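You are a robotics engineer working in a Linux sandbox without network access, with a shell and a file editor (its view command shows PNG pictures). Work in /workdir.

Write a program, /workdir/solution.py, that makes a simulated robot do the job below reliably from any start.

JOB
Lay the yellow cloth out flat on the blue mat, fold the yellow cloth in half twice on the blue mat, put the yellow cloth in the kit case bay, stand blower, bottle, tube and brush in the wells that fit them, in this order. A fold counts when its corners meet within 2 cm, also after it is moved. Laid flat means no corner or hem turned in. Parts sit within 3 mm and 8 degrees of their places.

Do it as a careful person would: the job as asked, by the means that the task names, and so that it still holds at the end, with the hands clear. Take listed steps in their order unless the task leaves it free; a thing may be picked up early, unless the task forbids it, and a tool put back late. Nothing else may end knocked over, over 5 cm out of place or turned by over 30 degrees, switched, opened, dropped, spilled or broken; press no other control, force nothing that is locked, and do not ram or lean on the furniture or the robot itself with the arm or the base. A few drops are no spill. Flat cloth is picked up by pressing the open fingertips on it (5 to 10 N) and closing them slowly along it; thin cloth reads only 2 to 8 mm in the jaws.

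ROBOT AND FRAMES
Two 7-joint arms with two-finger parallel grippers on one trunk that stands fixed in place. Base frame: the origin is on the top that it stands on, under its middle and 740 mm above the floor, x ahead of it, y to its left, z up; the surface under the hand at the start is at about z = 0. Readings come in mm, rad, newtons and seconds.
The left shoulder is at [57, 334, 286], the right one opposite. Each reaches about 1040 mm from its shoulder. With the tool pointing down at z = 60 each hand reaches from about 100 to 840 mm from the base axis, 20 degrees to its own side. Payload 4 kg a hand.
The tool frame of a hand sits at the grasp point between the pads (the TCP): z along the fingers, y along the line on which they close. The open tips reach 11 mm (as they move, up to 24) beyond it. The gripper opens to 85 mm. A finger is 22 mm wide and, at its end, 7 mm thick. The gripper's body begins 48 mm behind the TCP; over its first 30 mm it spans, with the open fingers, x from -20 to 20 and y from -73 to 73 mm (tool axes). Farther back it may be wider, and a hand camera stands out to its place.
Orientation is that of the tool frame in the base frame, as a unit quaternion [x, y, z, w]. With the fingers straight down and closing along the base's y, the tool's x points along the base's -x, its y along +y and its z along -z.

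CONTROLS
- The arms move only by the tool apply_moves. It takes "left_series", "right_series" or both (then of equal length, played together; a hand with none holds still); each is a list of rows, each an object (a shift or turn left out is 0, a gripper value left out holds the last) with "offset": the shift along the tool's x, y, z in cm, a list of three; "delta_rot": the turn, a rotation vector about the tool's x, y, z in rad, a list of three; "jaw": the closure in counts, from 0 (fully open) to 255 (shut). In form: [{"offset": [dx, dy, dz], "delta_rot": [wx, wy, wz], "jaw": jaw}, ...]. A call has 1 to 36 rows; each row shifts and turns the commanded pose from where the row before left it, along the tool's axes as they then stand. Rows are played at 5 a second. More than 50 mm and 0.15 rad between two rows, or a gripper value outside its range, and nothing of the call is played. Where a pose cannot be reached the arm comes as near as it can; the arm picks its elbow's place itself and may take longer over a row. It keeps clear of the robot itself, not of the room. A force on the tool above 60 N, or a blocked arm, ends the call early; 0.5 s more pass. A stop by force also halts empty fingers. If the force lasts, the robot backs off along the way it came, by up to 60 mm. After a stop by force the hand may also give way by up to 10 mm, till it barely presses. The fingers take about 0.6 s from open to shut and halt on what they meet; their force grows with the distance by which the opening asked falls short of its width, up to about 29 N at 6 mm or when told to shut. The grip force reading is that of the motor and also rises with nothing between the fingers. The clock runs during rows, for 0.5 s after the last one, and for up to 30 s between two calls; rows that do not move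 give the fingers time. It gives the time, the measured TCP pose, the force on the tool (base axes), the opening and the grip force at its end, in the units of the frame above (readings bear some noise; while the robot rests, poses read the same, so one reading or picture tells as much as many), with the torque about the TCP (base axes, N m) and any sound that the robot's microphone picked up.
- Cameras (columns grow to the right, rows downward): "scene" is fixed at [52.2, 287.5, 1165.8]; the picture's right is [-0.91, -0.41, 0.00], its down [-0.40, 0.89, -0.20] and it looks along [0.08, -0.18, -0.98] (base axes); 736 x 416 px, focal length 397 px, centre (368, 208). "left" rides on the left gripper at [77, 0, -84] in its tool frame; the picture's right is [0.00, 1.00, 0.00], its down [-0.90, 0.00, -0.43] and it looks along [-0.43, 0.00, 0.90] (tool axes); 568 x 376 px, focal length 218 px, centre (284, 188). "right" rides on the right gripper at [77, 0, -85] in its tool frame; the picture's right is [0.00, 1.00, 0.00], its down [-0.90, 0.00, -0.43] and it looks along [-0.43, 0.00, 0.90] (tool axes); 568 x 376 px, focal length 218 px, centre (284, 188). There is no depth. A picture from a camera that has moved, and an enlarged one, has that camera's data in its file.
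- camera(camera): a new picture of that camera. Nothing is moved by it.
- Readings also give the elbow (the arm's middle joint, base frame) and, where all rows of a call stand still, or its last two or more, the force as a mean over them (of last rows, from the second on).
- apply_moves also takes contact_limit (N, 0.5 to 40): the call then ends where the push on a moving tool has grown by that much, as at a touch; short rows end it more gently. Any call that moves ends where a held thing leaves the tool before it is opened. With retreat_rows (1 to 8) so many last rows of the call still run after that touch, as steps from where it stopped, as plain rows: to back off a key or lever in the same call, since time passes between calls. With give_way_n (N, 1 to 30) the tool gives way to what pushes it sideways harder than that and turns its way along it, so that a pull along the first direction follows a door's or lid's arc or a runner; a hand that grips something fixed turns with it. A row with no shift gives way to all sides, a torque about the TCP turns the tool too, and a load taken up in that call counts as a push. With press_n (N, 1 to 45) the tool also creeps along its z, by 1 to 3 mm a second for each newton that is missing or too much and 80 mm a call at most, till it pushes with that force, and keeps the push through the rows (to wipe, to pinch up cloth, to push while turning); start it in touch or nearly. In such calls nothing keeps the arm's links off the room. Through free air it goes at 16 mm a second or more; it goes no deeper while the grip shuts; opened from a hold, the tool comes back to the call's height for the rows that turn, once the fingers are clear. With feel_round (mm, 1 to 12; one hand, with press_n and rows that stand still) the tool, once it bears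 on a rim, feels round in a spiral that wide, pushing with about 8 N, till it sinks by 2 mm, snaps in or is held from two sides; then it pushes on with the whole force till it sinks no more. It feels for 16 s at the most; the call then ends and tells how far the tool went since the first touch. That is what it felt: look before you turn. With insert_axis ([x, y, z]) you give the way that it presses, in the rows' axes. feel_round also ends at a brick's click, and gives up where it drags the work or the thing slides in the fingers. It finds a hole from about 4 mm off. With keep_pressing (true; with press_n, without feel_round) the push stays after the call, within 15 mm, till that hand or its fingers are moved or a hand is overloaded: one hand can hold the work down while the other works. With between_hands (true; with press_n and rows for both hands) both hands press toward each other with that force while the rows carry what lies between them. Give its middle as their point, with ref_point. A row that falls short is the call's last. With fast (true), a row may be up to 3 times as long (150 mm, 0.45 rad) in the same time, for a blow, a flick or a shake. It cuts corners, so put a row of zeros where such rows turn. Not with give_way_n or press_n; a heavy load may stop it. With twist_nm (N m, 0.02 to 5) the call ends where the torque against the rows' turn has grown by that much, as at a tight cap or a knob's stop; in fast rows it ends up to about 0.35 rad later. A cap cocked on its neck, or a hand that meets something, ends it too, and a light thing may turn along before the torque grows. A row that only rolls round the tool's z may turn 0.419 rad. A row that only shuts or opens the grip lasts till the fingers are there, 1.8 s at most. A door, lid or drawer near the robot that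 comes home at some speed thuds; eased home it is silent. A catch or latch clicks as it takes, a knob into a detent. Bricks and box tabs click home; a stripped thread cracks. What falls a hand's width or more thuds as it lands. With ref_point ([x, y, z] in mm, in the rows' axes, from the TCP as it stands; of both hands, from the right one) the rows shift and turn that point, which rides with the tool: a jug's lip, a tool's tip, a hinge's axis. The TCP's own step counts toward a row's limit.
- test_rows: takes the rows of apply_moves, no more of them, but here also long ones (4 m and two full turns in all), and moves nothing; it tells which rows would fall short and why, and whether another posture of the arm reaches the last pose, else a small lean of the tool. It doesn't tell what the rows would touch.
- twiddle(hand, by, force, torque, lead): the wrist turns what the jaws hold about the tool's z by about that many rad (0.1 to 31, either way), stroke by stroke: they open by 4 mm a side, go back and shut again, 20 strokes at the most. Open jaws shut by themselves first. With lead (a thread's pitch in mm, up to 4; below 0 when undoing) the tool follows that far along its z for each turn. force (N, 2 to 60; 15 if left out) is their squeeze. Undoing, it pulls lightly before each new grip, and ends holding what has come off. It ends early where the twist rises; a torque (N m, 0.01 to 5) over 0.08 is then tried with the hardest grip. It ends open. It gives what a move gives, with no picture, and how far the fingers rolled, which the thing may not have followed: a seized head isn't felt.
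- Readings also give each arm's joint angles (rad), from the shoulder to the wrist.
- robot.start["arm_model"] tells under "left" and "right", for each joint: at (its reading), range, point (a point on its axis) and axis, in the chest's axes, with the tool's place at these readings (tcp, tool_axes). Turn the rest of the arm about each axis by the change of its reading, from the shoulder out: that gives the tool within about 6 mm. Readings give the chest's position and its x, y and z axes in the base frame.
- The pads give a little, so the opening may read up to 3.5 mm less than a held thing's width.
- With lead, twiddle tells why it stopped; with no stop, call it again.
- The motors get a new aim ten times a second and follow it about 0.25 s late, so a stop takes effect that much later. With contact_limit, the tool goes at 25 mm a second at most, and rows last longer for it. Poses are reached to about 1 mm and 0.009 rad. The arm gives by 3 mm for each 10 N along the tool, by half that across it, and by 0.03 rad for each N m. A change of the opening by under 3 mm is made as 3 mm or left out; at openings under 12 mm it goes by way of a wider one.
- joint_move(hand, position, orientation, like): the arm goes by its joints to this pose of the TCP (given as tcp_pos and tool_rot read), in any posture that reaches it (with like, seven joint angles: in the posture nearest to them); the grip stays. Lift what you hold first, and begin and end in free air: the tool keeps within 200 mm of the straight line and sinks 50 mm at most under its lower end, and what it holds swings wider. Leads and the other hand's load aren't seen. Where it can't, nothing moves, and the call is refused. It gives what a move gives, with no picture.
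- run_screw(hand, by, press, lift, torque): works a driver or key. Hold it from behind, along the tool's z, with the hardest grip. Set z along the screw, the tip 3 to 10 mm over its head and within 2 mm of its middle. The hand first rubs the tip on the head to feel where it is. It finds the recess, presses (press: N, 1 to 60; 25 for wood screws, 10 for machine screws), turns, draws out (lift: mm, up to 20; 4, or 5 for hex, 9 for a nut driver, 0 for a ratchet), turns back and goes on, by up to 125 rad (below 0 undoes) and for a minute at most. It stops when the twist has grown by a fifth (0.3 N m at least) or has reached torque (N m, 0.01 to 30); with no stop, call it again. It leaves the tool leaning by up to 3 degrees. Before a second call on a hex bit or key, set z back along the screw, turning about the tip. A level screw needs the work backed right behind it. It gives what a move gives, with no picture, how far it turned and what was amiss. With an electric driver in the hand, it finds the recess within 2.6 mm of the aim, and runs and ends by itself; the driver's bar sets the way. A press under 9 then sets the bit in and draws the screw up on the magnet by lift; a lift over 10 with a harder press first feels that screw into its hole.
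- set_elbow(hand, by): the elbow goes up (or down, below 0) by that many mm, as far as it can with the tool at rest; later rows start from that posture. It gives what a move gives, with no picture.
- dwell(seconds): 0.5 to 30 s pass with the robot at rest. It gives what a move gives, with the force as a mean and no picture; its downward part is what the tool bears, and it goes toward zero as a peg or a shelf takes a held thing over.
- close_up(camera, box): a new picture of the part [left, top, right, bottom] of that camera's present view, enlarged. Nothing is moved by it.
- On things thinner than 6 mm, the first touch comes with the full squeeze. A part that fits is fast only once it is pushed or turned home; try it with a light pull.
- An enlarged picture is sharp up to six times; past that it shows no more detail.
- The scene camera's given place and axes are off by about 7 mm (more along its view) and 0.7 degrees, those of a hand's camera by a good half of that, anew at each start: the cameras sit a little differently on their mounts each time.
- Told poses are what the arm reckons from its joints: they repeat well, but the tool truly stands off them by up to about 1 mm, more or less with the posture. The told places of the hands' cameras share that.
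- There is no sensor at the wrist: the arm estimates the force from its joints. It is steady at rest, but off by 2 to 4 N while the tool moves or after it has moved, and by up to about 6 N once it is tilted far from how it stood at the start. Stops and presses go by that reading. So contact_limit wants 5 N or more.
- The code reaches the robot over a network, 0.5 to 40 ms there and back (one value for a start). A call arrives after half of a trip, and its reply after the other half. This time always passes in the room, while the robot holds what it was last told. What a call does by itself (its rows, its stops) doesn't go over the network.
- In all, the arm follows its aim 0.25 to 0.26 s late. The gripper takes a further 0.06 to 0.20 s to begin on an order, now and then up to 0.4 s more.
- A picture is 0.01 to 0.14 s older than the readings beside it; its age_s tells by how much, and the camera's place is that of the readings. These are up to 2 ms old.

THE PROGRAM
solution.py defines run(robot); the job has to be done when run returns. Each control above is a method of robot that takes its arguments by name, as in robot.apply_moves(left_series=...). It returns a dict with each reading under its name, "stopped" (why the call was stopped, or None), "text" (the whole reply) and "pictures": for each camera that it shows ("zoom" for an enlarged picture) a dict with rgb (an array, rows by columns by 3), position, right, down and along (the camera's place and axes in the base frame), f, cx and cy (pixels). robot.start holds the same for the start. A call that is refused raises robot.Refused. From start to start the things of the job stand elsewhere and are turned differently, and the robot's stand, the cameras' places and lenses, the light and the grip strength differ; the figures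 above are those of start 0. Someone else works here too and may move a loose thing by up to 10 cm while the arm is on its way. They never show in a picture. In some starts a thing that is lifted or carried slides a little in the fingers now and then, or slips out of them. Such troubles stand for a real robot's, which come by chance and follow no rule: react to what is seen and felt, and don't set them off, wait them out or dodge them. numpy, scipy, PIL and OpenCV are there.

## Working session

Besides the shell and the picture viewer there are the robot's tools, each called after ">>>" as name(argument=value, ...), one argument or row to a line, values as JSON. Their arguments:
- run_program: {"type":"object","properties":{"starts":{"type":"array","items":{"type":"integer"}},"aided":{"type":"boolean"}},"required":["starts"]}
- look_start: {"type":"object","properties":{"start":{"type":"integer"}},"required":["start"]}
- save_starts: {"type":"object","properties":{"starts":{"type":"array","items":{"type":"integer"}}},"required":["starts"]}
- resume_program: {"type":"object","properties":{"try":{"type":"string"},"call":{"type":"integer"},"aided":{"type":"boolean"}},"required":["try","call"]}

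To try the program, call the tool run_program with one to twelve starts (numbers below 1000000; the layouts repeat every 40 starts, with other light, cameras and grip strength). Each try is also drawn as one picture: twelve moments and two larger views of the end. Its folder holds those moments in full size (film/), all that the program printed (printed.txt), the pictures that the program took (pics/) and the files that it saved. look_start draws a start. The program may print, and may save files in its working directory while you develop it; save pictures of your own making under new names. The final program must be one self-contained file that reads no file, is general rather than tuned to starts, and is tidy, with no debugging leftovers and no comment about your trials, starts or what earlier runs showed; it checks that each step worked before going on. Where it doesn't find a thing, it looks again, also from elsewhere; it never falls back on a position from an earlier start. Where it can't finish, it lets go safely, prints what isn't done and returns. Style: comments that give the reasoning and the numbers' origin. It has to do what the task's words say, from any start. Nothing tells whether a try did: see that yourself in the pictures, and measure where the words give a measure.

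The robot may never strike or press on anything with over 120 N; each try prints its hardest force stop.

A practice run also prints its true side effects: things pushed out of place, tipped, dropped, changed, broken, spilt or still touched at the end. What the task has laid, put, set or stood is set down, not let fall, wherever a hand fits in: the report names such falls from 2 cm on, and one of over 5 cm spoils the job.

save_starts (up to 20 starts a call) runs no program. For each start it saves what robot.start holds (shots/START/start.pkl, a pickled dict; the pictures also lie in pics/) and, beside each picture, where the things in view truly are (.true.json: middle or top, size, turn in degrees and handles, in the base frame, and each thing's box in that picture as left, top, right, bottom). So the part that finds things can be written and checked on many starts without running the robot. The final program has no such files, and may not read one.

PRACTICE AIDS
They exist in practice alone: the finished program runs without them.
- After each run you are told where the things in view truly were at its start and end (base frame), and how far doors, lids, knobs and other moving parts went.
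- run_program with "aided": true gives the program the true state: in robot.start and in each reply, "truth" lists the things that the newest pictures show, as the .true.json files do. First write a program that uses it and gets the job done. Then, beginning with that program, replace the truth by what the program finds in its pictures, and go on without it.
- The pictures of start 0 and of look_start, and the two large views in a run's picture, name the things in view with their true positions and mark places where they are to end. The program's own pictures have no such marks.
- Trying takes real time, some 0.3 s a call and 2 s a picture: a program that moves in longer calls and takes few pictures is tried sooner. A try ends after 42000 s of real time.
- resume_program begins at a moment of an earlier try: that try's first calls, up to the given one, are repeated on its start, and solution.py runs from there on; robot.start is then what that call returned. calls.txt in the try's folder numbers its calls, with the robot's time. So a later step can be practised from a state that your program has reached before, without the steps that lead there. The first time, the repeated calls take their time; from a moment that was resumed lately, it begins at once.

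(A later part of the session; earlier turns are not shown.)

```bash
cd /workdir/dev; cat parts.py main.py; cat t51.py
```

```text
# ---------------------------------------------------------------- handling the four things

# The TCP's height on a thing. The pads lie on its widest part, and at 30 degrees of tilt
# the fingertips end just above the case when it stands in its well.
GRIP_HEIGHT = {"blower": 54.0, "bottle": 52.0, "tube": 52.0, "brush": 55.0}
GRIP_WIDTH = {"blower": 49.0, "bottle": 30.0, "tube": 22.0, "brush": 16.0}
PLAY = 20.0       # by which the jaws open wider than a thing
SQUEEZE = 7.0     # by which they are told to shut narrower: this gives their full force
LOW = 5.0         # a carried thing's foot over the mat
LEVELS = (LOW, CASE_TOP + 11, 92.0, 128.0)  # the others clear the case, the three low things and the blower
HOVER = 75.0      # above a grip, for a last look
PARKED = 140.0    # the band along the mat's right edge that the cloth never sweeps
WELL_YAW = -60.0  # the right hand then leans past the things that already stand in the row


@dataclass(frozen=True)
class Hold:
    """How a thing sits between the pads. They centre it and leave it three freedoms: the hand's
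    tilt at which it is upright, the TCP's height on it, and how far its axis misses the TCP."""
    hand: str
    name: str
    tilt: float
    height: float
    miss: float

    def thing(self, pose):
        across, axis = (pose.axes @ np.insert(heading(angle), 1, 0) for angle in (self.tilt, self.tilt - 90))
        return Thing(self.name, pose.pos - self.height * axis + self.miss * across, axis)

    def standing_at(self, foot, yaw):
        pose = tilted(np.zeros(3), yaw, self.tilt)
        return pose.moved(foot - self.thing(pose).foot)


def grip_on(thing, hand, yaw, tilt):
    """The pose that takes a thing, standing or lying, with this yaw and tilt, and the hold that it gives."""
    pose = unwound(hand, tilted(thing.point(GRIP_HEIGHT[thing.name] if thing.upright else 42), yaw, tilt))
    tips = (pose.pos[2] - tip_reach(GRIP_WIDTH[thing.name]) * np.cos(np.radians(tilt))
            - HALF_FINGER * abs(np.sin(np.radians(tilt))))
    pose = pose.raised(max(thing.rims[..., 2].min() + 1.5 - tips, 0))
    axis, foot = thing.axis @ pose.axes, (thing.foot - pose.pos) @ pose.axes
    upright = bearing(axis[[0, 2]]) + 90
    return pose, Hold(hand, thing.name, upright, -foot @ axis, foot[[0, 2]] @ heading(upright))


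class Parts:
    """Moves the blower, the bottle, the tube and the brush."""

    def __init__(self, site):
        self.site, self.arms = site, site.arms
        self.cloth = None  # balls over the cloth while it lies on the mat
        self.hold, self.width, self.likeness = None, None, None  # with the opening and the agreement as gripped

    def locate(self):
        """Finds the things that aren't in their wells, from further places if need be."""
        site, views = self.site, []
        low, high = np.array([10.0, site.right]), np.array([site.far, site.case.outline()[:, 1].max() + 20])
        for y, reaches in ((230, (440, 380)), (270, (380, 470)), (450, (380, 380)), (600, (380, 440))):
            site.travel(site.lookout(site.right + y, reaches))
            views += [site.eyes.look(hand) for hand in HANDS]
            found = {}
            for name in (name for name in WELLS if name not in site.stood):
                thing, score = find_thing(views, name, low, high, site.case.ground)
                if thing is not None:
                    spot = thing.point(40)[:2]
                    close = [site.eyes.look(view.camera, thing.box(35)) for view in views[-2:] if view.shows(thing.point(40))]
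                    thing, score = find_thing(close, name, spot - 60, spot + 60, site.case.ground)
                found[name] = (thing, score)
            log('locate', {n: (t and R0(t.foot), t and bool(t.upright), round(s, 2), t and miss(t)) for n, (t, s) in found.items()})
            site.things.update({name: thing for name, (thing, score) in found.items() if score > 0.45})
            missing = [name for name, (_, score) in found.items() if score <= 0.45]
            if not missing:
                return
        raise Trouble(f"the {missing[0]} wasn't found")

    def gap(self, hand, pose, opening, name):
        """The room round the hand; its fingertips may come close to the mat."""
        middles, radii = hand_balls(pose, opening)
        return min(self.site.clearance((middles, radii), but=name), np.min((middles[:, 2] - radii)[radii > 6]) + 5)

    def grips(self, name, hands, toward, tilts):
        """The grips that keep clear of everything else, those first that have most room and turn least."""
        thing, grips = self.site.things[name], []
        if thing.upright:  # under 30 degrees the blower's nozzle would meet the gripper's body
            angles = itertools.product(range(0, 360, 15), [tilt for tilt in tilts if tilt >= 30 or name != "blower"])
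        else:  # a quarter turn about the closing line is to stand it up
            angles = [(bearing(thing.axis) + 180 * (tilt < 0), tilt) for tilt in (45, 52, -22, -32, -45)]
        for (yaw, tilt), hand in itertools.product(angles, hands):
            pose, hold = grip_on(thing, hand, yaw, tilt)
            way = [pose.raised(z) for z in (0, 25, 50, HOVER)]
            if in_reach(hand, way[0]) and in_reach(hand, way[-1]):
                room = min(self.gap(hand, step, GRIP_WIDTH[name] + PLAY, name) for step in way)
                if room > 3:
                    cost = abs(pose.yaw - toward) / 25 + abs(tilt) / 5 + 8 * (hand == "left") - min(room, 22)
                    grips.append((cost, pose, hold))
        return [grip[1:] for grip in sorted(grips, key=lambda grip: grip[0])]

    def room(self, thing):
        """The room round a thing in this place."""
        room = self.site.clearance(thing.balls, but=thing.name)
        return room if self.cloth is None else min(room, gap_between(thing.balls, self.cloth) + 9)

    def carrying_way(self, hold, start, foot, yaw):
        """Poses that take the held thing from the pose start to stand with its foot at this point. It is
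        carried as low as it can be, by a detour if need be, so that a slip does least harm."""
        end, first_tilt = hold.standing_at(foot, yaw), start.lean @ heading(start.yaw)
        least_room = min(9, self.room(hold.thing(start)) - 2)

        def carried(station, level):
            pose = tilted(at_height(station, 0), *station[2:])
            return pose.raised(level - hold.thing(pose).rims[..., 2].min())

        def free(pose):
            thing = hold.thing(pose)
            return (in_reach(hold.hand, pose) and self.room(thing) > least_room
                    and thing.rims[..., 2].min() > self.site.case.ground(thing.foot)
                    and self.gap(hold.hand, pose, GRIP_WIDTH[hold.name], hold.name) > 3)

        def levels_along(stations, below):
            levels = []
            for station in stations:
                levels.append(next((level for level in LEVELS if level < below and free(carried(station, level))), None))
                if levels[-1] is None:
                    return None
            return ndimage.maximum_filter1d(levels, 3)

        first, last, best, height = start.pos[:2], end.pos[:2], None, np.inf
        vias = [first + share * (last - first) + aside * left_of(unit(last - first))
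                for aside in (0, 50, -50, 100, -100, 160, -160) for share in (0.5, 0.2, 0.8)]
        vias = [via for via in vias if 40 < via[0] < self.site.far - 20 and via[1] > self.site.right + 20]
        # A lying thing is turned upright where it lies or, for want of room there, where it arrives.
        tilts = [hold.tilt] if hold.thing(start).upright else [hold.tilt, first_tilt]
        for via, tilt in itertools.product(vias, tilts) if free(end) else ():
            turns = np.array([(*first, start.yaw, first_tilt), (*first, start.yaw, tilt), (*via, (start.yaw + yaw) / 2, tilt),
                              (*last, yaw, tilt), (*last, yaw, hold.tilt)])
            stations = [station for old, new in zip(turns, turns[1:])  # 22 mm or 10 degrees apart
                        for station in np.linspace(old, new, int(np.ceil(np.max(np.abs(new - old) / (22, 22, 10, 10)))), endpoint=False)]
            levels = levels_along([*stations, turns[-1]], height)
            if levels is not None:
                best, height = [*map(carried, [*stations, turns[-1]], levels), end], levels.max()
                if height <= max(foot[2], LOW):
                    break
        return best

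    @staticmethod
    def stand_by(hand, point):
        """A pose in which the idle hand is out of the way of the other one at this point. For the wells,
        the left upper arm has to lean away from the right wrist."""
        if hand == "left" and point[1] > 150:
            return tilted([190, 650, 390], 150, 15)
        return tilted([430, np.clip(point[1] + 330 * SIDE[hand], -520, 500), 390], 90 * SIDE[hand], 25)

    def pick(self, name, pose, hold):
        """Takes a last look from above the grip, since the thing may have been moved, and grips it."""
        site, hand, thing = self.site, hold.hand, self.site.things[name]
        site.travel({hand: pose.raised(HOVER), OTHER[hand]: self.stand_by(OTHER[hand], thing.foot)}, GRIP_WIDTH[name] + PLAY)
        views, z = [site.eyes.look(hand, thing.box(20))], site.case.ground(thing.point(40))
        if thing.upright:
            seen, score = refine(views, lambda x: standing(name, x, z), thing.foot[:2], [3.0, 3.0])
        else:
            seen, score = refine(views, lambda x: lying(name, x[:2], x[2], z),
                                 [*thing.point(40)[:2], bearing(thing.axis)], [3.0, 3.0, 6.0])
        shift = seen.point(hold.height) - thing.point(hold.height)
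        log('pick', name, hand, round(pose.yaw), round(hold.tilt), R0(shift, 1), round(score, 2), miss(seen))
        if score < 0.45 or np.linalg.norm(shift) > 10:
            raise Trouble(f"the {name} is no longer where it was")
        pose = pose.moved(shift)
        self.arms.go(Step({hand: pose.raised(15)}, speed=90), Step({hand: pose}, speed=45), Step(rows=1))
        self.arms.go(Step(jaws={hand: GRIP_WIDTH[name] - SQUEEZE}, rows=4), Step(rows=2))
        log('grip', self.arms.width(hand), self.arms.readings[hand + '_finger_force'])
        self.hold, self.width = hold, self.arms.width(hand)
        self.check_grip()
        self.likeness = agreement(self.view_of_hold(), hold.thing(self.arms.pose(hand)), BY_CASE)

    def check_grip(self):
        """Empty jaws reach the opening asked, and they close in on a thing that is slipping out."""
        hold, width = self.hold, self.arms.width(self.hold.hand)
        if not -SQUEEZE + 1 < width - GRIP_WIDTH[hold.name] < 6 or width < self.width - 2.5:
            self.hold = None
            raise Trouble(f"the {hold.name} isn't in the hand")

    def carry(self, foot, yaw):
        hand = self.hold.hand
        way = self.carrying_way(self.hold, self.arms.aim[hand], foot, yaw)
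        if way is None:
            raise Trouble(f"no clear way was found for the {self.hold.name}")
        if SIDE[hand] * (foot[1] - way[0].pos[1]) < 0:  # the idle hand makes room first
            self.arms.go(Step({OTHER[hand]: self.stand_by(OTHER[hand], foot)}))
        self.arms.settle(Step({hand: way[0]}, speed=50), *(Step({hand: pose}, speed=80) for pose in way[1:]))
        self.check_grip()

    def view_of_hold(self):
        hand = self.hold.hand
        return self.site.eyes.look(hand, self.hold.thing(self.arms.pose(hand)).box(10))

    def look_at_hold(self):
        """Measures the hold anew if the hand's camera no longer sees the thing as it was gripped.
        Returns by how far its foot has shifted sideways."""
        hold, pose, view = self.hold, self.arms.pose(self.hold.hand), self.view_of_hold()
        likeness = agreement(view, hold.thing(pose), BY_CASE)
        log('hold', round(self.likeness, 2), round(likeness, 2), 'true', true_hold(hold, pose))
        if DEBUG: dump_hold([view], hold, pose)
        if likeness > 0.65 * self.likeness:  # the fingers' shade alone takes up to a quarter
            return 0.0

        def fitted(turn):
            return refine([view], lambda x: Hold(hold.hand, hold.name, *x).thing(pose), [hold.tilt + turn, hold.height, hold.miss],
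                          [4.0, 2.0, 2.0], result=lambda x: Hold(hold.hand, hold.name, *x), around_too=BY_CASE)

        new, score = max(map(fitted, (0, 14, -14, 30, -30)), key=lambda result: result[1])
        log('HOLD CHANGED', R0([new.tilt - hold.tilt, new.height - hold.height, new.miss - hold.miss], 1), round(score, 2), true_hold(new, pose))
        if score < 0.5 * self.likeness:
            self.hold = None
            raise Trouble(f"the {hold.name} has slid out of the grip")
        self.hold, self.likeness = new, score
        return np.linalg.norm((new.thing(pose).foot - hold.thing(pose).foot)[:2])

    def release(self):
        hold, pose = self.hold, self.arms.aim[self.hold.hand]
        self.hold = None
        self.arms.settle(Step(jaws={hold.hand: GRIP_WIDTH[hold.name] + 14}, rows=4), Step(rows=1),
                         Step({hold.hand: pose.raised(25)}, speed=60), Step({hold.hand: pose.raised(HOVER)}, speed=120))

    def lower(self, foot, speed, limit=7):
        """Lowers the held thing's foot to this point, or till it meets something. Returns the height that it got to."""
        hand = self.hold.hand
        self.arms.move(Step({hand: self.hold.standing_at(foot, self.arms.aim[hand].yaw)}, speed=speed), contact_limit=limit)
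        self.check_grip()
        return self.hold.thing(self.arms.pose(hand)).foot[2]

    def set_down(self, spot, yaw):
        """Stands the held thing on the mat."""
        hand, name = self.hold.hand, self.hold.name
        self.carry(at_height(spot, LOW), yaw)
        if self.look_at_hold():
            self.arms.go(*(Step({hand: self.hold.standing_at(at_height(spot, z), yaw)}, speed=40) for z in (15, 8)))
        self.lower(at_height(spot, -1.5), 15)
        self.release()
        view = self.site.eyes.look(hand, standing(name, spot).box(20))
        self.site.things[name], score = refine([view], lambda x: standing(name, x), spot, [2.0, 2.0])
        log('stands', name, R0(self.site.things[name].foot[:2] - spot, 1), round(score, 2), miss(self.site.things[name]))
        if score < 0.45 or np.linalg.norm(self.site.things[name].foot[:2] - spot) > 8:
            raise Trouble(f"the {name} doesn't stand where it was set down")

    @staticmethod
    def blocks(spot, thing):
        """Whether something at this spot is in the way of the hand that leans over a fallen thing's top."""
        return not thing.upright and np.linalg.norm(spot[:2] - thing.point(100)[:2]) < 110

    def parking(self, hold, start):
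        """A free spot that this hold reaches, and the yaw there. While the cloth needs the mat, that is in the band
        along its right edge, though any spot will do for standing up what has fallen. Later it is in the open."""
        site, options = self.site, []
        best, width = (95 if self.cloth else 240), (112 if self.cloth and hold.thing(start).upright else 400)
        for spot in grid((160, site.right + 47), (site.far - 44, site.right + width), 16.0).reshape(-1, 2):
            room = self.room(standing(hold.name, spot))
            if room > 25 and not any(self.blocks(spot, thing) for thing in site.things.values() if thing.name != hold.name):
                # Next to the right shoulder it would be hard to take again.
                cost = (np.linalg.norm(spot - start.pos[:2]) / 10 + abs(spot[1] - site.right - best) / 3 - min(room, 45)
                        + max(290 - spot[0], 0) / 2)
                options += [(cost + abs(turn) / 8, spot, start.yaw + turn) for turn in range(-180, 181, 30)]

        def fits(spot, yaw):
            pose = hold.standing_at(at_height(spot, 0), yaw)
            return (in_reach(hold.hand, pose) and in_reach(hold.hand, pose.raised(HOVER))
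                    and min(self.gap(hold.hand, pose.raised(z), GRIP_WIDTH[hold.name] + PLAY, hold.name) for z in (0, 40)) > 10)

        places = (option[1:] for option in sorted(options, key=lambda option: option[0]) if fits(*option[1:]))
        return next(((spot, yaw) for spot, yaw in itertools.islice(places, 4)
                     if self.carrying_way(hold, start, at_height(spot, LOW), yaw)), None)

    def can_go(self, pose, hold):
        return self.site.way_to({hold.hand: pose, OTHER[hold.hand]: self.stand_by(OTHER[hold.hand], pose.pos)}) is not None

    def park(self, name):
        """Stands a thing aside or, if the hands can't get at it, one that blocks it."""
        things = self.site.things
        blocking = [other for other in things if other != name and other not in self.site.stood and self.blocks(things[other].foot, things[name])]
        for each in [name] + blocking:
            for pose, hold in self.grips(each, HANDS, -90, (15, 30, 40))[:16]:
                place = self.parking(hold, pose)
                if place and self.can_go(pose, hold):
                    self.pick(each, pose, hold)
                    self.set_down(*place)
                    return
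        raise Trouble(f"no way was found to move the {name}")

    def recover(self):
        """After a step that failed: sets down what is still held, aside or else on the spot, and frees the hands."""
        def aside():
            place = self.parking(self.hold, self.arms.aim[self.hold.hand])
            if place:
                self.set_down(*place)

        def on_the_spot():
            self.lower(at_height(self.hold.thing(self.arms.aim[self.hold.hand]).foot, -2), 25)
            self.release()

        for way in (self.check_grip, aside, on_the_spot):
            try:
                if self.hold is not None:
                    way()
            except Trouble as trouble:
                print("While letting go:", trouble)
        self.hold = None
        self.site.withdraw()

    def clear_mat(self, outline):
        """Stands the things that the cloth would sweep over aside: first the blower, which needs most room."""
        spots = grid(outline.line.min(axis=0), outline.line.max(axis=0) + 20, 20.0).reshape(-1, 2)
        middles = at_height(spots[outline.covers(spots)], 25)
        self.cloth = (middles, np.full(len(middles), 30.0))  # a heap is up to 55 high
        self.locate()
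        troubles = 0
        for _ in range(12):
            in_the_way = [thing for thing in self.site.things.values() if thing.rims[..., 1].max() > self.site.right + PARKED]
            if not in_the_way or troubles > 5:
                break
            in_the_way.sort(key=lambda thing: (thing.name != "blower", thing.foot[1]))
            try:
                self.park(in_the_way[troubles % len(in_the_way)].name)
            except Trouble as trouble:
                print("Trying again:", trouble)
                troubles += 1
                self.recover()
                self.locate()
        self.cloth = None

    def before_well(self, hold):
        """A point over the bay from which the hand's camera sees the well beside the held thing, and the yaw
        at which the hand has most room from there down into the well. None if it has no reach or room."""
        case, options = self.site.case, []
        well = case.well(hold.name)
        for yaw, way in itertools.product(WELL_YAW + np.arange(-28, 29, 7), (0, -20, -40)):
            point = at_height(well + 60 * heading(case.turn + way), LEVELS[1])
            feet = [point, (point + at_height(well, point[2])) / 2] + [at_height(well, z) for z in (point[2], 20, CASE_FLOOR)]
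            poses = [hold.standing_at(foot, yaw) for foot in feet]
            if in_reach(hold.hand, poses[0]) and in_reach(hold.hand, poses[-1]):
                room = min(gap_between(hand_balls(pose, GRIP_WIDTH[hold.name] + 14), balls)
                           for pose in poses for balls in self.site.others(hold.name))
                if room > 4:
                    options.append((abs(yaw - WELL_YAW) / 7 - way / 20 - min(room, 12), point, yaw))
        return min(options, key=lambda option: option[0])[1:] if options else None

    def well_grip(self, name):
        """A grip with which the right hand can take a standing thing to its well; None if there is none."""
        for tilt in (30, 36) if name == "blower" else (14, 20, 26, 31):
            place = self.before_well(Hold("right", name, tilt, GRIP_HEIGHT[name], 0))
            for pose, hold in self.grips(name, ["right"], WELL_YAW, [tilt])[:2] if place else ():
                way = self.carrying_way(hold, pose, *place)
                down = [hold.standing_at(at_height(self.site.case.well(name), z), place[1]) for z in (LEVELS[1], CASE_FLOOR)]
                start = {"left": self.stand_by("left", place[0]), "right": pose.raised(CRUISE)}
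                if way and self.can_go(pose, hold) and self.arms.can_follow([start, *({"right": step} for step in way[::5] + down)]):
                    return pose, hold
        return None

    def insert(self):
        """Carries the held thing to its well, measures both, and lowers it to the well's floor."""
        site, hand, name = self.site, self.hold.hand, self.hold.name
        for _ in range(3):
            place = self.before_well(self.hold)
            if place is None:
                raise Trouble(f"the {name}'s well is out of reach")
            self.carry(*place)
            guess = site.case.well(name)
            well = measure_well(site.eyes.look(hand, box_round(guess, WELLS[name][1] + 14, CASE_TOP, CASE_TOP)), guess, WELLS[name][1])
            if well is not None:
                break
            site.follow_case(site.eyes.look("left"))
        else:
            raise Trouble(f"the {name}'s well wasn't found")
        site.move_case(fit_case(site.case, {name: well}))
        log('well', name, R0(well - guess, 1), 'true', true_well(name, well))
        if self.look_at_hold() > 3:
            raise Trouble(f"the {name} has turned in the grip")
        self.arms.go(*(Step({hand: self.hold.standing_at(at_height(well, z), place[1])}, speed=60) for z in (LEVELS[1], CASE_TOP + 6)))
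        if DEBUG: SPY.peek(); log('above', miss(standing(name, well, CASE_TOP + 5)))
        self.enter(well)
        foot = self.hold.thing(self.arms.pose(hand)).foot
        self.lower(at_height(foot, CASE_FLOOR - 1), 20, 14)
        log('seated', R0(self.hold.thing(self.arms.pose(hand)).foot - at_height(well, 0), 1), R0(self.arms.force(hand)))
        self.release()
        site.move_case(fit_case(site.case, {name: foot[:2]}))
        if not in_well(site.eyes.look(hand, standing(name, foot).box(20)), name, foot[:2]):
            raise Trouble(f"the {name} doesn't stand in its well")

    def enter(self, well):
        """Brings the held thing's foot past the well's rim. A touch on the chamfer stops the arm too, and feeling
        round with a thing that is already in would drag the case, so a second, plain push comes first."""
        hand = self.hold.hand
        for limit in (7, 6):
            z = self.lower(at_height(well, CASE_TOP - 9), 12, limit)
            log('entered', round(z), R0(self.arms.force(hand)))
            if z < CASE_TOP - 4:
                return
        down = -UP @ self.arms.aim[hand].axes
        self.arms.move(Step({hand: self.arms.aim[hand]}, rows=5), press_n=8, feel_round=5, insert_axis=down.tolist())
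        self.check_grip()
        if self.hold.thing(self.arms.pose(hand)).foot[2] > CASE_TOP - 4:
            self.arms.go(Step({hand: self.arms.aim[hand].raised(20)}, speed=60))
            raise Trouble(f"the {self.hold.name} didn't go into its well")

    def seen_in_well(self, name):
        """Looks at the case from the other side: a thing that slipped may have landed in its well."""
        site = self.site
        site.travel({"left": site.over_case(), "right": self.stand_by("right", site.case.centre - (0, 150))})
        site.follow_case(site.eyes.look("left"))
        return in_well(site.eyes.look("left", standing(name, site.case.well(name)).box(20)), name, site.case.well(name))

    def stand(self, name):
        """Stands a thing in its well. One that has fallen, or that the right hand can't take, is first parked."""
        for _ in range(6):
            try:
                grip = self.well_grip(name) if self.site.things[name].upright else None
                if grip is None:
                    self.park(name)
                    continue
                self.pick(name, *grip)
                self.insert()
                break
            except Trouble as trouble:
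                print("Trying again:", trouble)
                self.recover()
                if self.seen_in_well(name):
                    break
                self.locate()
        else:
            raise Trouble(f"the {name} couldn't be stood in its well")
        self.site.stood.append(name)
        self.site.move_case(self.site.case)
        if DEBUG: SPY.peek(); log('STOOD', name, miss(self.site.things[name]))
# ---------------------------------------------------------------- the job


def check_case(site):
    """A last look, with the hands clear: all that was put into the case has to be there still."""
    site.travel({"left": site.over_case(), "right": Parts.stand_by("right", site.case.centre - (0, 150))})
    case = site.case
    view = site.eyes.look("left", box_round(case.centre, CASE_HALF + 15, 0, 60))
    amiss = [name for name in WELLS if not in_well(site.eyes.look("left", site.things[name].box(20)), name, case.well(name))]
    outline = Outline([view], case.outline().min(axis=0), case.outline().max(axis=0), case.ground(case.centre))
    log('CHECK', amiss, round(outline.area / (CLOTH / 2) ** 2, 2), R0(np.min(BAY_HALF - np.abs(case.local(outline.line) - BAY_MIDDLE), axis=0)))
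    if not case.in_bay(outline.line, -6):  # from one side, the packet's height shifts its outline by that much
        amiss.append("cloth")
    if amiss:
        raise Trouble(f"the case doesn't show the {' and the '.join(amiss)} in place")


def persist(step, recover):
    """Tries a step up to three times, and leaves the hands free after each failure. Returns whether it worked."""
    for _ in range(3):
        try:
            step()
            return True
        except Trouble as trouble:
            print("A step failed:", trouble)
            recover()
    return False


def run(robot):
    site = Site(robot)
    cloth, parts = Cloth(site), Parts(site)
    steps = [("finding the case and the mat", site.survey, site.withdraw),
             ("making room on the mat", lambda: parts.clear_mat(cloth.look()), parts.recover),
             ("laying out, folding and stowing the cloth", cloth.finish, cloth.recover),
             ("finding the four things", parts.locate, parts.recover),
             *((f"standing the {name} in its well", partial(parts.stand, name), parts.recover) for name in WELLS),
             ("checking the case", partial(check_case, site), site.withdraw)]
    for index, (_, step, recover) in enumerate(steps):
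        if not persist(step, recover):
            print("Not done:", "; ".join(title for title, *_ in steps[index:]))
            return
    print("Done: the cloth lies folded in the bay, and the four things stand in their wells.")
from fake import *
import pickle
def setup(cx,cy,things,cloth=((190,-95),(300,160))):
    s=site(cx,cy);s.things={n:standing(n,np.array(p,float)) for n,p in things.items()};p=Parts(s)
    m=at_height(grid(*cloth,20.).reshape(-1,2),25);p.cloth=(m,np.full(len(m),30.));return s,p
if __name__=='__main__':
    s,p=setup(345,360,dict(blower=(389,-134),bottle=(449,-276),tube=(324,-277),brush=(384,-277)))
    g=p.grips('blower',HANDS,-90,(15,30,40));print(len(g))
    for pose,hold in g[:16]:
        t=time.time();print(hold.hand,round(pose.yaw),round(hold.tilt),p.parking(hold,pose),round(time.time()-t,1))
    for spot in grid((160,s.right+47),(s.far-44,s.right+112),16.).reshape(-1,2):
        if p.room(standing('blower',spot))>25:
            hold=g[0][1]
            ok=[y for y in range(-360,90,30) if in_reach('right',hold.standing_at(at_height(spot,0),y)) and in_reach('right',hold.standing_at(at_height(spot,0),y).raised(HOVER))]
            if spot[0]>200: print(spot,ok,[round(p.gap('right',hold.standing_at(at_height(spot,0),y),69,'blower')) for y in ok])
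```

```bash
cd /workdir/dev; sed -n 1,420p cloth.py
```

```text
# ---------------------------------------------------------------- handling the cloth

PRESS = 0.8       # the arm gives 3 mm for 10 N: this and the cloth's 1.7 mm press with about 8 N
INSET = 9.0       # of a pinch from the corner: the finger covers it, or it would fold round the finger
SLACK = 3.0       # left between two grips, since taut cloth would be pulled out of one
RIDGE = 1.4, 2.75  # one layer's ridge reads 1.5 to 2.4 in the jaws; less slips out, and more is two layers
EMPTY = 0.25      # shut jaws read 0.0, and 0.7 more for each layer between them
AJAR = 12.0       # the opening for stroking the cloth, which would wedge between shut fingertips
NEAR = 125.0      # the least x for hanging cloth, which then clears the mast's foot
HANG = np.array([350.0, 40.0, 470.0])  # the cloth's diagonal (424) then hangs clear of the case
HANG_YAWS = 135.0 + np.arange(-150, 151, 30)
WATCH = tilted([350, -220, 215], -90, 75)
ASIDE = {"left": tilted([430, 400, 330], 90, 30), "right": tilted([430, -330, 250], -90, 45)}
RIM = 7.0         # of the table's white edge shows beyond the mat
# The held end's way onto the lower one: how far short of it, how high, and the lean of a hand that has it
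# by its faces. A higher arch would lift the lower half; under a lower one the crease has to roll, and drags it.
ARCH = ((110, 118, 8), (62, 100, 18), (30, 62, 24), (10, 28, 28), (0, 12, 28))
LOOP = 7.0                # of the lower half goes into the crease's loop when it is trailed down
TRAIL = 228.0             # how far the lower end trails behind hands that are 120 high
NARROW = 0.75 * CLOTH     # tells a folded side from a whole one
OPEN = 0.87 * CLOTH ** 2  # with this area no more than corners and hems are turned in
LEANS = sorted(itertools.product((0, 5, -5, 10, -10, 15, -15, 20, -20, 28, 35), repeat=2), key=np.linalg.norm)
HEAP, FLAT, STRIP, PACKET, STOWED = range(5)
ROUNDS, PATIENCE = 70, 2800.0  # looks and seconds, after which the cloth is given up: several times what it needs
# How far an end is to overhang the table. A finger needs 6 mm to lift it from below, also of a layer
# that ends short; from 24 on, it droops out of the finger's reach.
OVERHANG = {STRIP: 14.5, PACKET: 18.0}


def holding(point, yaw, lean):
    """The pose that has the shut fingertips' middle at this point."""
    pose = Pose(point, yaw, lean)
    return pose.moved(-tip_reach(0) * pose.axes[:, 2])


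def tips_at(point, yaw, tilt):
    """The pose with the shut fingertips' middle above this point, and their lowest edge at its height."""
    return holding(point + HALF_FINGER * abs(np.sin(np.radians(tilt))) * UP, yaw, tilt * heading(yaw))


def tips_of(pose):
    return pose.pos + tip_reach(0) * pose.axes[:, 2]


def eased(hand, pose):
    """The pose, leant about its fingertips as little as it takes to be in reach."""
    away = unit((pose.wrist - SHOULDER[hand])[:2])
    options = (holding(tips_of(pose), pose.yaw, pose.lean + way * more * away) for more in range(0, 41, 4) for way in (1, -1))
    return next((option for option in options if in_reach(hand, option)), pose)


def abreast(middle, span, z, lean, turn=0.0):
    """Both hands side by side, closing along the bearing turn and leaning that way.
    So close together, they have their cameras on the outer sides and lean apart."""
    ahead, aside = heading(turn), heading(turn + 90)
    return {hand: eased(hand, holding(at_height(middle + SIDE[hand] * span / 2 * aside, z), turn + 270 * SIDE[hand],
                                      lean * ahead + 5 * SIDE[hand] * aside)) for hand in HANDS}


def opened_back(poses, opening):
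    """The same hands, opened so that their far fingertips stay where they are."""
    return {hand: pose.moved((tip_reach(0) - tip_reach(opening)) * pose.axes[:, 2]
                             - opening / 2 * np.sign(pose.axes[0, 1]) * pose.axes[:, 1])
            for hand, pose in poses.items()}


def shifted(poses, xy=(0, 0), z=0.0):
    return {hand: pose.moved(at_height(xy, z)) for hand, pose in poses.items()}


def span_of(poses):
    return tips_of(poses["left"]) - tips_of(poses["right"])


def spaced(poses, by):
    """Both hands' poses, this much further apart."""
    return {hand: pose.moved(SIDE[hand] * by / 2 * unit(span_of(poses))) for hand, pose in poses.items()}


@dataclass(frozen=True, eq=False)
class Mark:
    """A point of a hem at which a hand is to pinch it. The fingers shut across the hem,
    the outer one from 3 on the cloth; narrower pinches often push up no ridge."""
    rim: np.ndarray
    inward: np.ndarray
    opening: float = 31.0

    @property
    def depth(self):
        return self.opening + 3

    @property
    def point(self):
        """Where the fingertips meet."""
        return at_height(self.rim + self.depth * self.inward, 0)

    @property
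    def slide(self):
        """How far the hand slides while it shuts: the inner finger stays put, so the cloth isn't dragged."""
        return self.opening / 2 * self.inward


class CreaseMark(Mark):
    """Here the fingers shut along the hem, wholly on the cloth, and push up the start of a crease."""
    depth, slide = HALF_FINGER + 5, np.zeros(2)


def edge_marks(edge):
    return [Mark(rim, edge.inward) for rim in (edge.start + INSET * edge.along, edge.end - INSET * edge.along)]


@dataclass(frozen=True)
class Way:
    """Both hands' poses from a pinch to its release, and the mark that each one takes."""
    cost: float
    poses: list
    marks: dict


def cheapest(ways):
    return min(filter(None, ways), key=lambda way: way.cost, default=None)


class Cloth:
    """Lays the cloth out, folds it and puts it into the bay. It looks before each step and
    goes on from the state that it sees, so a step that failed is made good."""

    def __init__(self, site):
        self.site, self.arms = site, site.arms
        self.stage, self.tries, self.spreads, self.swept = HEAP, 0, 0, False
        self.held = 0  # the bearing that the hem faces by which it was last laid
        self.random = np.random.default_rng(1)

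    @property
    def middle(self):
        """Where the flat cloth is to lie: 18 inside the mat's far edge and 45 from the case."""
        return np.array([self.site.far - 18, self.site.case.outline()[:, 1].min() - 45]) - CLOTH / 2

    @property
    def brink(self):
        """The x of the table's far edge."""
        return self.site.far + RIM

    @property
    def overhang(self):
        return OVERHANG[self.stage]

    def floor(self, xy):
        return CASE_FLOOR if self.site.case.in_bay(xy) else 0.0

    def look(self):
        """Finds the cloth and checks on the case from afar, then takes the outline from four sides."""
        site = self.site
        site.travel({**site.lookout(self.middle[1], (380, 380)), "left": site.over_case()})
        whole = [site.eyes.look(hand) for hand in HANDS]
        site.follow_case(whole[0])
        rough = Outline(whole, (10, site.right), (site.far + 50, site.case.centre[1] + 140))
        low, high = rough.line.min(axis=0) - 30, rough.line.max(axis=0) + 30
        box, views = box_round((low + high) / 2, (high - low) / 2, 0, 20), []
        for reaches in ((380, 480), (480, 380)):
            site.travel(site.lookout(np.clip(rough.middle[1], -150, 220), reaches))
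            views += [site.eyes.look(hand, box) for hand in HANDS]
        outline = Outline(views, low, high, self.floor(rough.middle) + 1)
        if DEBUG: dump(outline, self)
        return outline

    def stage_of(self, outline):
        """What the outline shows. A heap can look like a fold, so it counts one step on at the most."""
        lengths = np.array(sorted(outline.side_pairs, key=sum))
        stray = max(outline.stray(edge) for edge in outline.sides)
        beyond = outline.line[:, 0].max() - self.site.far

        def sized(*bounds):
            return stray < 14 and all(low < length < high for pair, (low, high) in zip(lengths, bounds) for length in pair)

        # Corners that miss leave the cloth wider than its half by half of that, and two sides of unequal length.
        whole, half, quarter = (CLOTH - 17, CLOTH + 14), (CLOTH / 2 - 17, CLOTH / 2 + 8), (CLOTH / 2 - 17, CLOTH / 2 + 11)
        stages = {STOWED: sized(quarter, quarter) and self.site.case.in_bay(outline.line, -2),
                  PACKET: sized(quarter, quarter) and not self.site.case.in_bay(outline.middle),
                  STRIP: sized(half, whole) and np.ptp(lengths[1]) < 16,
                  FLAT: sized(whole, whole) and beyond < 4 and not outline.ears and outline.area > 0.96 * CLOTH ** 2}
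        log('sides', R0(lengths), round(stray, 1), len(outline.ears), round(outline.area / CLOTH ** 2, 3), round(beyond))
        return max((stage for stage, seen in stages.items() if seen and beyond < RIM + 32 and stage <= self.stage + 1), default=HEAP)

    # ------------------------------------------------------------ pinching

    def has_room(self, hand, pose, opening, margin=8.0):
        return in_reach(hand, pose) and self.site.clearance(hand_balls(pose, opening)) > margin

    @staticmethod
    def pressed(poses, opening, slide):
        """Where the hands press on the mat with open fingers if, on shutting, they are to slide to these poses."""
        return shifted(poses, -np.asarray(slide), tip_reach(opening) - tip_reach(0) - PRESS)

    def pinch(self, poses, opening, slide=(0, 0)):
        """Presses the fingertips on the cloth, shuts them and lifts them just off it. Returns the jaws' openings."""
        start = self.pressed(poses, opening, slide)
        self.arms.go(Step(shifted(start, z=13), speed=120), Step(start, speed=30), Step(rows=1),
                     Step(shifted(poses, z=-PRESS), dict.fromkeys(poses, 0), rows=7), Step(rows=2),
                     Step(shifted(poses, z=6), speed=30), Step(rows=1))
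        log('pinch', [self.arms.width(h) for h in poses])
        return {hand: self.arms.width(hand) for hand in poses}

    def unpinch(self, poses, opening, slide=(0, 0)):
        """Undoes a pinch: the fingertips press on the cloth and draw its ridge flat as they open."""
        end = self.pressed(poses, opening + 3, slide)
        self.arms.go(Step(shifted(poses, z=-PRESS), speed=30), Step(end, dict.fromkeys(poses, opening + 3), rows=7),
                     Step(rows=1), Step(shifted(end, z=9), speed=30), Step(shifted(end, z=70)))

    def pair_way(self, marks, stations):
        """The best way for both hands through these pairs of points, closing across the line between them.
        They lean along it as little as it takes to have reach and room. None if no way does."""
        ways, opening = [], marks[0].opening + 4
        for first, *cameras in itertools.product((0, 1), (0, 180), (0, 180)):
            ends = {"left": first, "right": 1 - first}
            turns = np.unwrap([bearing(pair[first] - pair[1 - first]) for pair in stations], period=360)
            if np.abs(wrap(turns - 90)).max() > 112:  # the arms would cross
                continue
            yaws, apart = {}, {}
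            for hand, camera in zip(HANDS, cameras):
                halfway = Pose(stations[len(turns) // 2][ends[hand]], turns.mean() + camera)
                yaws[hand] = turns - turns.mean() + unwound(hand, halfway).yaw
                apart[hand] = SIDE[hand] * (-1 if camera else 1)

            def poses_at(index, leans):
                return {hand: tips_at(stations[index][ends[hand]], yaws[hand][index], apart[hand] * lean)
                        for hand, lean in zip(HANDS, leans)}

            def fits(poses):
                return (all(self.has_room(hand, pose, opening) for hand, pose in poses.items())
                        and hands_gap(poses, opening) > 4 and arms_gap(poses) > 10)

            take = next((leans for leans in LEANS if fits(poses_at(0, leans)) and fits(shifted(poses_at(0, leans), -marks[0].slide))), None)
            lay = take and next((leans for leans in LEANS if fits(poses_at(-1, leans))), None)
            for start, end in ((take, take), (take, lay)) if lay else ():
                poses = [{hand: eased(hand, pose) for hand, pose in poses_at(index, leans).items()}
                         for index, leans in enumerate(np.linspace(start, end, len(stations)))]
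                if all(fits(pair) for pair in poses):
                    turning = sum(abs(yaws[hand][0] - self.arms.aim[hand].yaw) for hand in HANDS) / 40
                    ways.append(Way(np.abs([start, end]).sum() + np.ptp(turns) / 6 + turning, poses,
                                    {hand: marks[index] for hand, index in ends.items()}))
                    break
        return cheapest(ways)

    def trailing_way(self, marks, lead, hang, end, outward, run):
        """The way to lift the cloth by these marks till it hangs free, and to trail it down for the length
        of run till the hands are at either side of end. What faced the bearing lead then faces outward."""
        points, back, swing = np.array([mark.point for mark in marks]), -heading(outward), wrap(outward - lead)
        start, end = points.mean(axis=0), at_height(end, self.floor(end))

        def station(middle, share):
            return middle + turned(points - start, share * swing)

        # The hands rise over the cloth's middle, so that it isn't dragged.
        up = at_height(start[:2] + 0.45 * hang * np.mean([mark.inward for mark in marks], axis=0), hang + CASE_TOP)
        up[0] = max(up[0], NEAR)
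        top = end + at_height(run * back, hang + CASE_TOP - end[2])
        stations = [points, station(start + [0.1, 0.1, 0.3] * (up - start), 0)]
        stations += [station(up + share * (top - up), share) for share in np.linspace(0, 1, int(abs(swing) / 25) + 3)]
        # The lower hem is either brushed along the mat before it lies down, or drawn in over the table's
        # edge, which catches what is tucked under and turns it out.
        down = ((0, hang - 70), (55, hang - 95), (150, 0.42 * hang)) if outward else ((0, hang), (40, hang - 14), (0.42 * hang, 0.72 * hang))
        # The flap beyond the pinch comes down straight, or it would catch on the mat and tuck under.
        stations += [station(end + at_height((run - gone) * back, z), 1) for gone, z in down + (
            (run - 14, 30), (run - 17, 11), (run - 14, 3), (run, 0))]
        return self.pair_way(marks, stations)

    def get_ready(self, ready, opening, onward):
        """Brings the open hands to these poses. Returns whether they can go on from there through the further ones."""
        for limit in (30, 10):
            self.site.unwind(limit)
            self.site.travel(ready, opening)
            if self.arms.can_follow(onward):
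                return True
        return False

    def take(self, outline, way):
        """Pinches one layer of the cloth at the way's marks, after a last look from just above; more widely if a hand
        gets no ridge. Returns the way's further poses, spaced to suit the grips, and the opening that the pinch
        began with; None if the hands can't go there or took hold badly."""
        marks, shifts = way.marks, {}
        if not self.get_ready(shifted(way.poses[0], -marks["left"].slide, 70), marks["left"].opening, way.poses):
            return None
        log('way', round(way.cost), [(round(p.yaw), round(p.lean @ heading(p.yaw))) for q in (way.poses[0], way.poses[-1]) for p in q.values()])
        for hand, mark in marks.items():
            shift = outline.shift_in(self.site.eyes.look(hand, box_round(mark.rim, 55, 0, 5)), mark.rim + 8 * mark.inward)
            if shift is None and self.stage == HEAP:  # high folds shift with the point of view
                return None
            if shift is None:
                raise Trouble("the cloth is no longer where it was")
            shifts[hand] = at_height(shift + outline.rim(mark.rim, mark.inward) * mark.inward, 0)
        for wider, nearer in ((0, 0), (8, 12)):
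            mark = replace(marks["left"], opening=marks["left"].opening + wider)
            poses = spaced({hand: pose.moved(shifts[hand] + mark.point - marks["left"].point) for hand, pose in way.poses[0].items()}, -nearer)
            if not all(self.has_room(hand, pose, mark.opening + 4, 5) for hand, pose in shifted(poses, -mark.slide).items()):
                return None
            widths = self.pinch(poses, mark.opening, mark.slide).values()
            if RIDGE[0] < min(widths) and max(widths) < RIDGE[1]:
                more = np.linalg.norm(span_of(poses)) - np.linalg.norm(span_of(way.poses[0])) - SLACK
                return [spaced(pair, more) for pair in way.poses[1:]], mark.opening
            self.unpinch(poses, mark.opening, mark.slide)
            if max(widths) > RIDGE[1] or self.stage != HEAP:
                break
        return None

    # ------------------------------------------------------------ laying it flat

    @staticmethod
    def handles(outline):
        """The stretches of hem by which the cloth can be trailed out, each with its flaws in mm."""
        if outline.area < OPEN:
            return outline.hems + [(edge, 60 + (CLOTH - edge.length) / 3) for edge in outline.hem_parts if 120 < edge.length < CLOTH - 25]

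        def eared(tip):
            return any(np.linalg.norm(ear.tip - tip) < 30 for ear in outline.ears)

        def cut(tip):
            return np.linalg.norm(outline.line - tip, axis=1).min() * (1.5 if eared(tip) else 0.7)

        # A corner that is held stays as it is, so a hem should have its full length and no ear.
        sides = [(Edge(side.start + cut(side.start) * side.along, side.end - cut(side.end) * side.along), 25) for side in outline.sides]
        return [(edge, flaws + 2 * abs(CLOTH - edge.length) + 25 * (eared(edge.start) + eared(edge.end))) for edge, flaws in outline.hems + sides]

    def spread(self, outline):
        """Trails the cloth out by the neatest hem, or by a long part of one. Returns whether it did.
        A corner that tucked under tends to do so again, so chance has a growing share in the choice."""
        plans = []
        for number, (edge, flaws) in enumerate(sorted(self.handles(outline), key=lambda pair: pair[1])[:5]):
            marks, lead = edge_marks(edge), bearing(-edge.inward)
            for outward in (0, 180):
                if abs(wrap(outward - lead)) < 125 and max(mark.rim[0] for mark in marks) < self.site.far + 3:
                    end = self.middle + (CLOTH / 2 - marks[0].depth + outward / 30) * heading(outward)
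                    run = self.brink + 45 - end[0] if outward else min(end[0] - NEAR, 370)
                    way = self.trailing_way(marks, lead, np.hypot(CLOTH, CLOTH - edge.length) - marks[0].depth + 5, end, outward, run)
                    if way:
                        # Only the table's edge turns tucks out, and only in a hem that it hasn't just had.
                        tucks_stay = (outline.area > OPEN) * (45 * (outward == 0) + 45 * (abs(wrap(lead - self.held)) < 45))
                        plans.append((flaws + tucks_stay + way.cost / 4 + self.random.uniform(0, 6 * self.spreads), number, way, outward))
        tried = []
        for _, number, way, outward in sorted(plans, key=lambda plan: plan[0]):
            if number not in tried and len(tried) < 3:
                tried.append(number)
                log('spread', round(np.linalg.norm(span_of(way.poses[0])) + 2 * INSET), 'faces', round(bearing(-way.marks['left'].inward)), 'to', outward)
                path, opening = self.take(outline, way) or (None, None)
                if path:
                    self.arms.go(*(Step(poses, speed=150) for poses in path[:-7]), Step(rows=4),
                                 *(Step(poses, speed=speed) for poses, speed in zip(path[-7:-1], (150, 100, 130, 130, 50, 40))))
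                    self.unpinch(path[-1], opening, -(opening / 2 + 1.5) * heading(outward))
                    self.held = outward
                    return True
        return False

    def sweep(self, ear):
        """Turns out a corner that is folded over on top. A shut fingertip catches the flap from the inside,
        rises with it, tips it over its fold and smooths it down. Returns whether a hand had the room."""
        ways = []
        for hand, side, tilt in itertools.product(HANDS, (90, -90), (0, 12, -12, 24)):
            first = unwound(hand, tips_at(at_height(ear.tip, 0), bearing(ear.inward) + side, tilt))
            way = [first.moved(at_height((inside + 7) * ear.inward, z)) for inside, z in (
                (2 * ear.gap + 18, 15), (2 * ear.gap + 18, 3), (2 * ear.gap - 4, 3), (ear.gap, 8), (ear.gap - 8, 8),
                (ear.gap - 18, 1.5), (ear.gap - 28, 1.5), (ear.gap - 28, 70))]
            if all(self.has_room(hand, pose, 0) for pose in way):
                ways.append((abs(tilt) + abs(first.yaw - self.arms.aim[hand].yaw) / 20, hand, way))
        if not ways:
            return False
        _, hand, way = min(ways, key=lambda option: option[0])
        log('sweep', hand, R0(ear.tip), round(ear.gap))
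        self.site.travel({hand: way[0].raised(55), OTHER[hand]: ASIDE[OTHER[hand]]}, 0)
        self.arms.go(*(Step({hand: pose}, speed=speed) for pose, speed in zip(way, (120, 30, 50, 50, 50, 40, 40, 120))))
        return True

    def smooth(self, outline):
        """Wrinkles keep their shape and leave the cloth out of square. So the fingertips press on it near two corners
        and slide apart: it follows them, since they have more friction than the mat, till it is taut. This is done along both
        diagonals, or along two opposite sides, whichever fall shorter. Returns whether any fell short by more than 7 mm."""
        tips = outline.tips
        marks = [Mark(tip, unit(outline.middle - tip), 28) for tip in tips]

        def lack(pair):
            return CLOTH * np.sqrt(2 - (pair[1] - pair[0]) % 2) - np.linalg.norm(tips[pair[1]] - tips[pair[0]])

        pairs = max((((0, 2), (1, 3)), ((0, 1), (2, 3)), ((1, 2), (0, 3))), key=lambda pairs: max(map(lack, pairs)))
        log('lack', R0([lack(p) for p in ((0, 2), (1, 3), (0, 1), (2, 3), (1, 2), (0, 3))]))
        if max(map(lack, pairs)) < 7:
            return False
        for pair in sorted(pairs, key=lack):
            ends = [marks[index] for index in pair]
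            points = np.array([mark.point for mark in ends])
            pull = (min(lack(pair), 35) + 9) / 2 * unit(points[0] - points[1])
            way = lack(pair) > 2 and self.pair_way(ends, [points, points + [pull, -pull]])
            if way:
                start, end = (shifted(poses, z=-PRESS) for poses in way.poses)
                self.site.travel(shifted(start, z=70), AJAR)
                self.arms.go(Step(shifted(start, z=13), speed=120), Step(start, speed=30), Step(rows=1), Step(end, speed=15),
                             Step(rows=1), Step(shifted(end, z=9), speed=30), Step(shifted(end, z=70)))
                if DEBUG: both(self.site, 'pulled', [])
        return True

    def corner_pinch(self, corner):
        """The left hand's pose and opening for pinching up a corner of the outline; None if it has no room."""
        edge = max(corner.before, corner.after, key=lambda edge: edge.length)
        if edge.length > 35 and corner.angle > 60:
            closing, opening = edge.inward, 30.0
            inset = min(self.random.uniform(16, 56), edge.length - 15)
            point = corner.tip + inset * (edge.along if edge is corner.after else -edge.along) + (3 + opening / 2) * closing
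        else:
            closing, opening = left_of(corner.inward), 40.0
            point = corner.tip + (corner.gap + 20) * corner.inward
        options = [unwound("left", tips_at(at_height(point, self.floor(point)), bearing(closing) + side, tilt))
                   for tilt in (0, 12, -12, 24, 36) for side in (90, -90)]
        options = [pose for pose in options if point[0] < self.site.far - 15
                   and self.has_room("left", pose, opening + 4) and in_reach("left", pose.raised(150))]
        pose = min(options, key=lambda pose: np.linalg.norm(pose.lean) + 0.05 * abs(pose.yaw - 100), default=None)
        return pose and (pose, opening)

    def take_corner(self, outline):
        """Lifts the cloth by the bend of its outline that looks most like one of its corners. Chance
        has a share in the choice, lest the same heap come about again and again."""
        def looks(corner):
            return (min(corner.before.length, corner.after.length, 50) - abs(corner.angle - 78) - 3 * corner.gap
```

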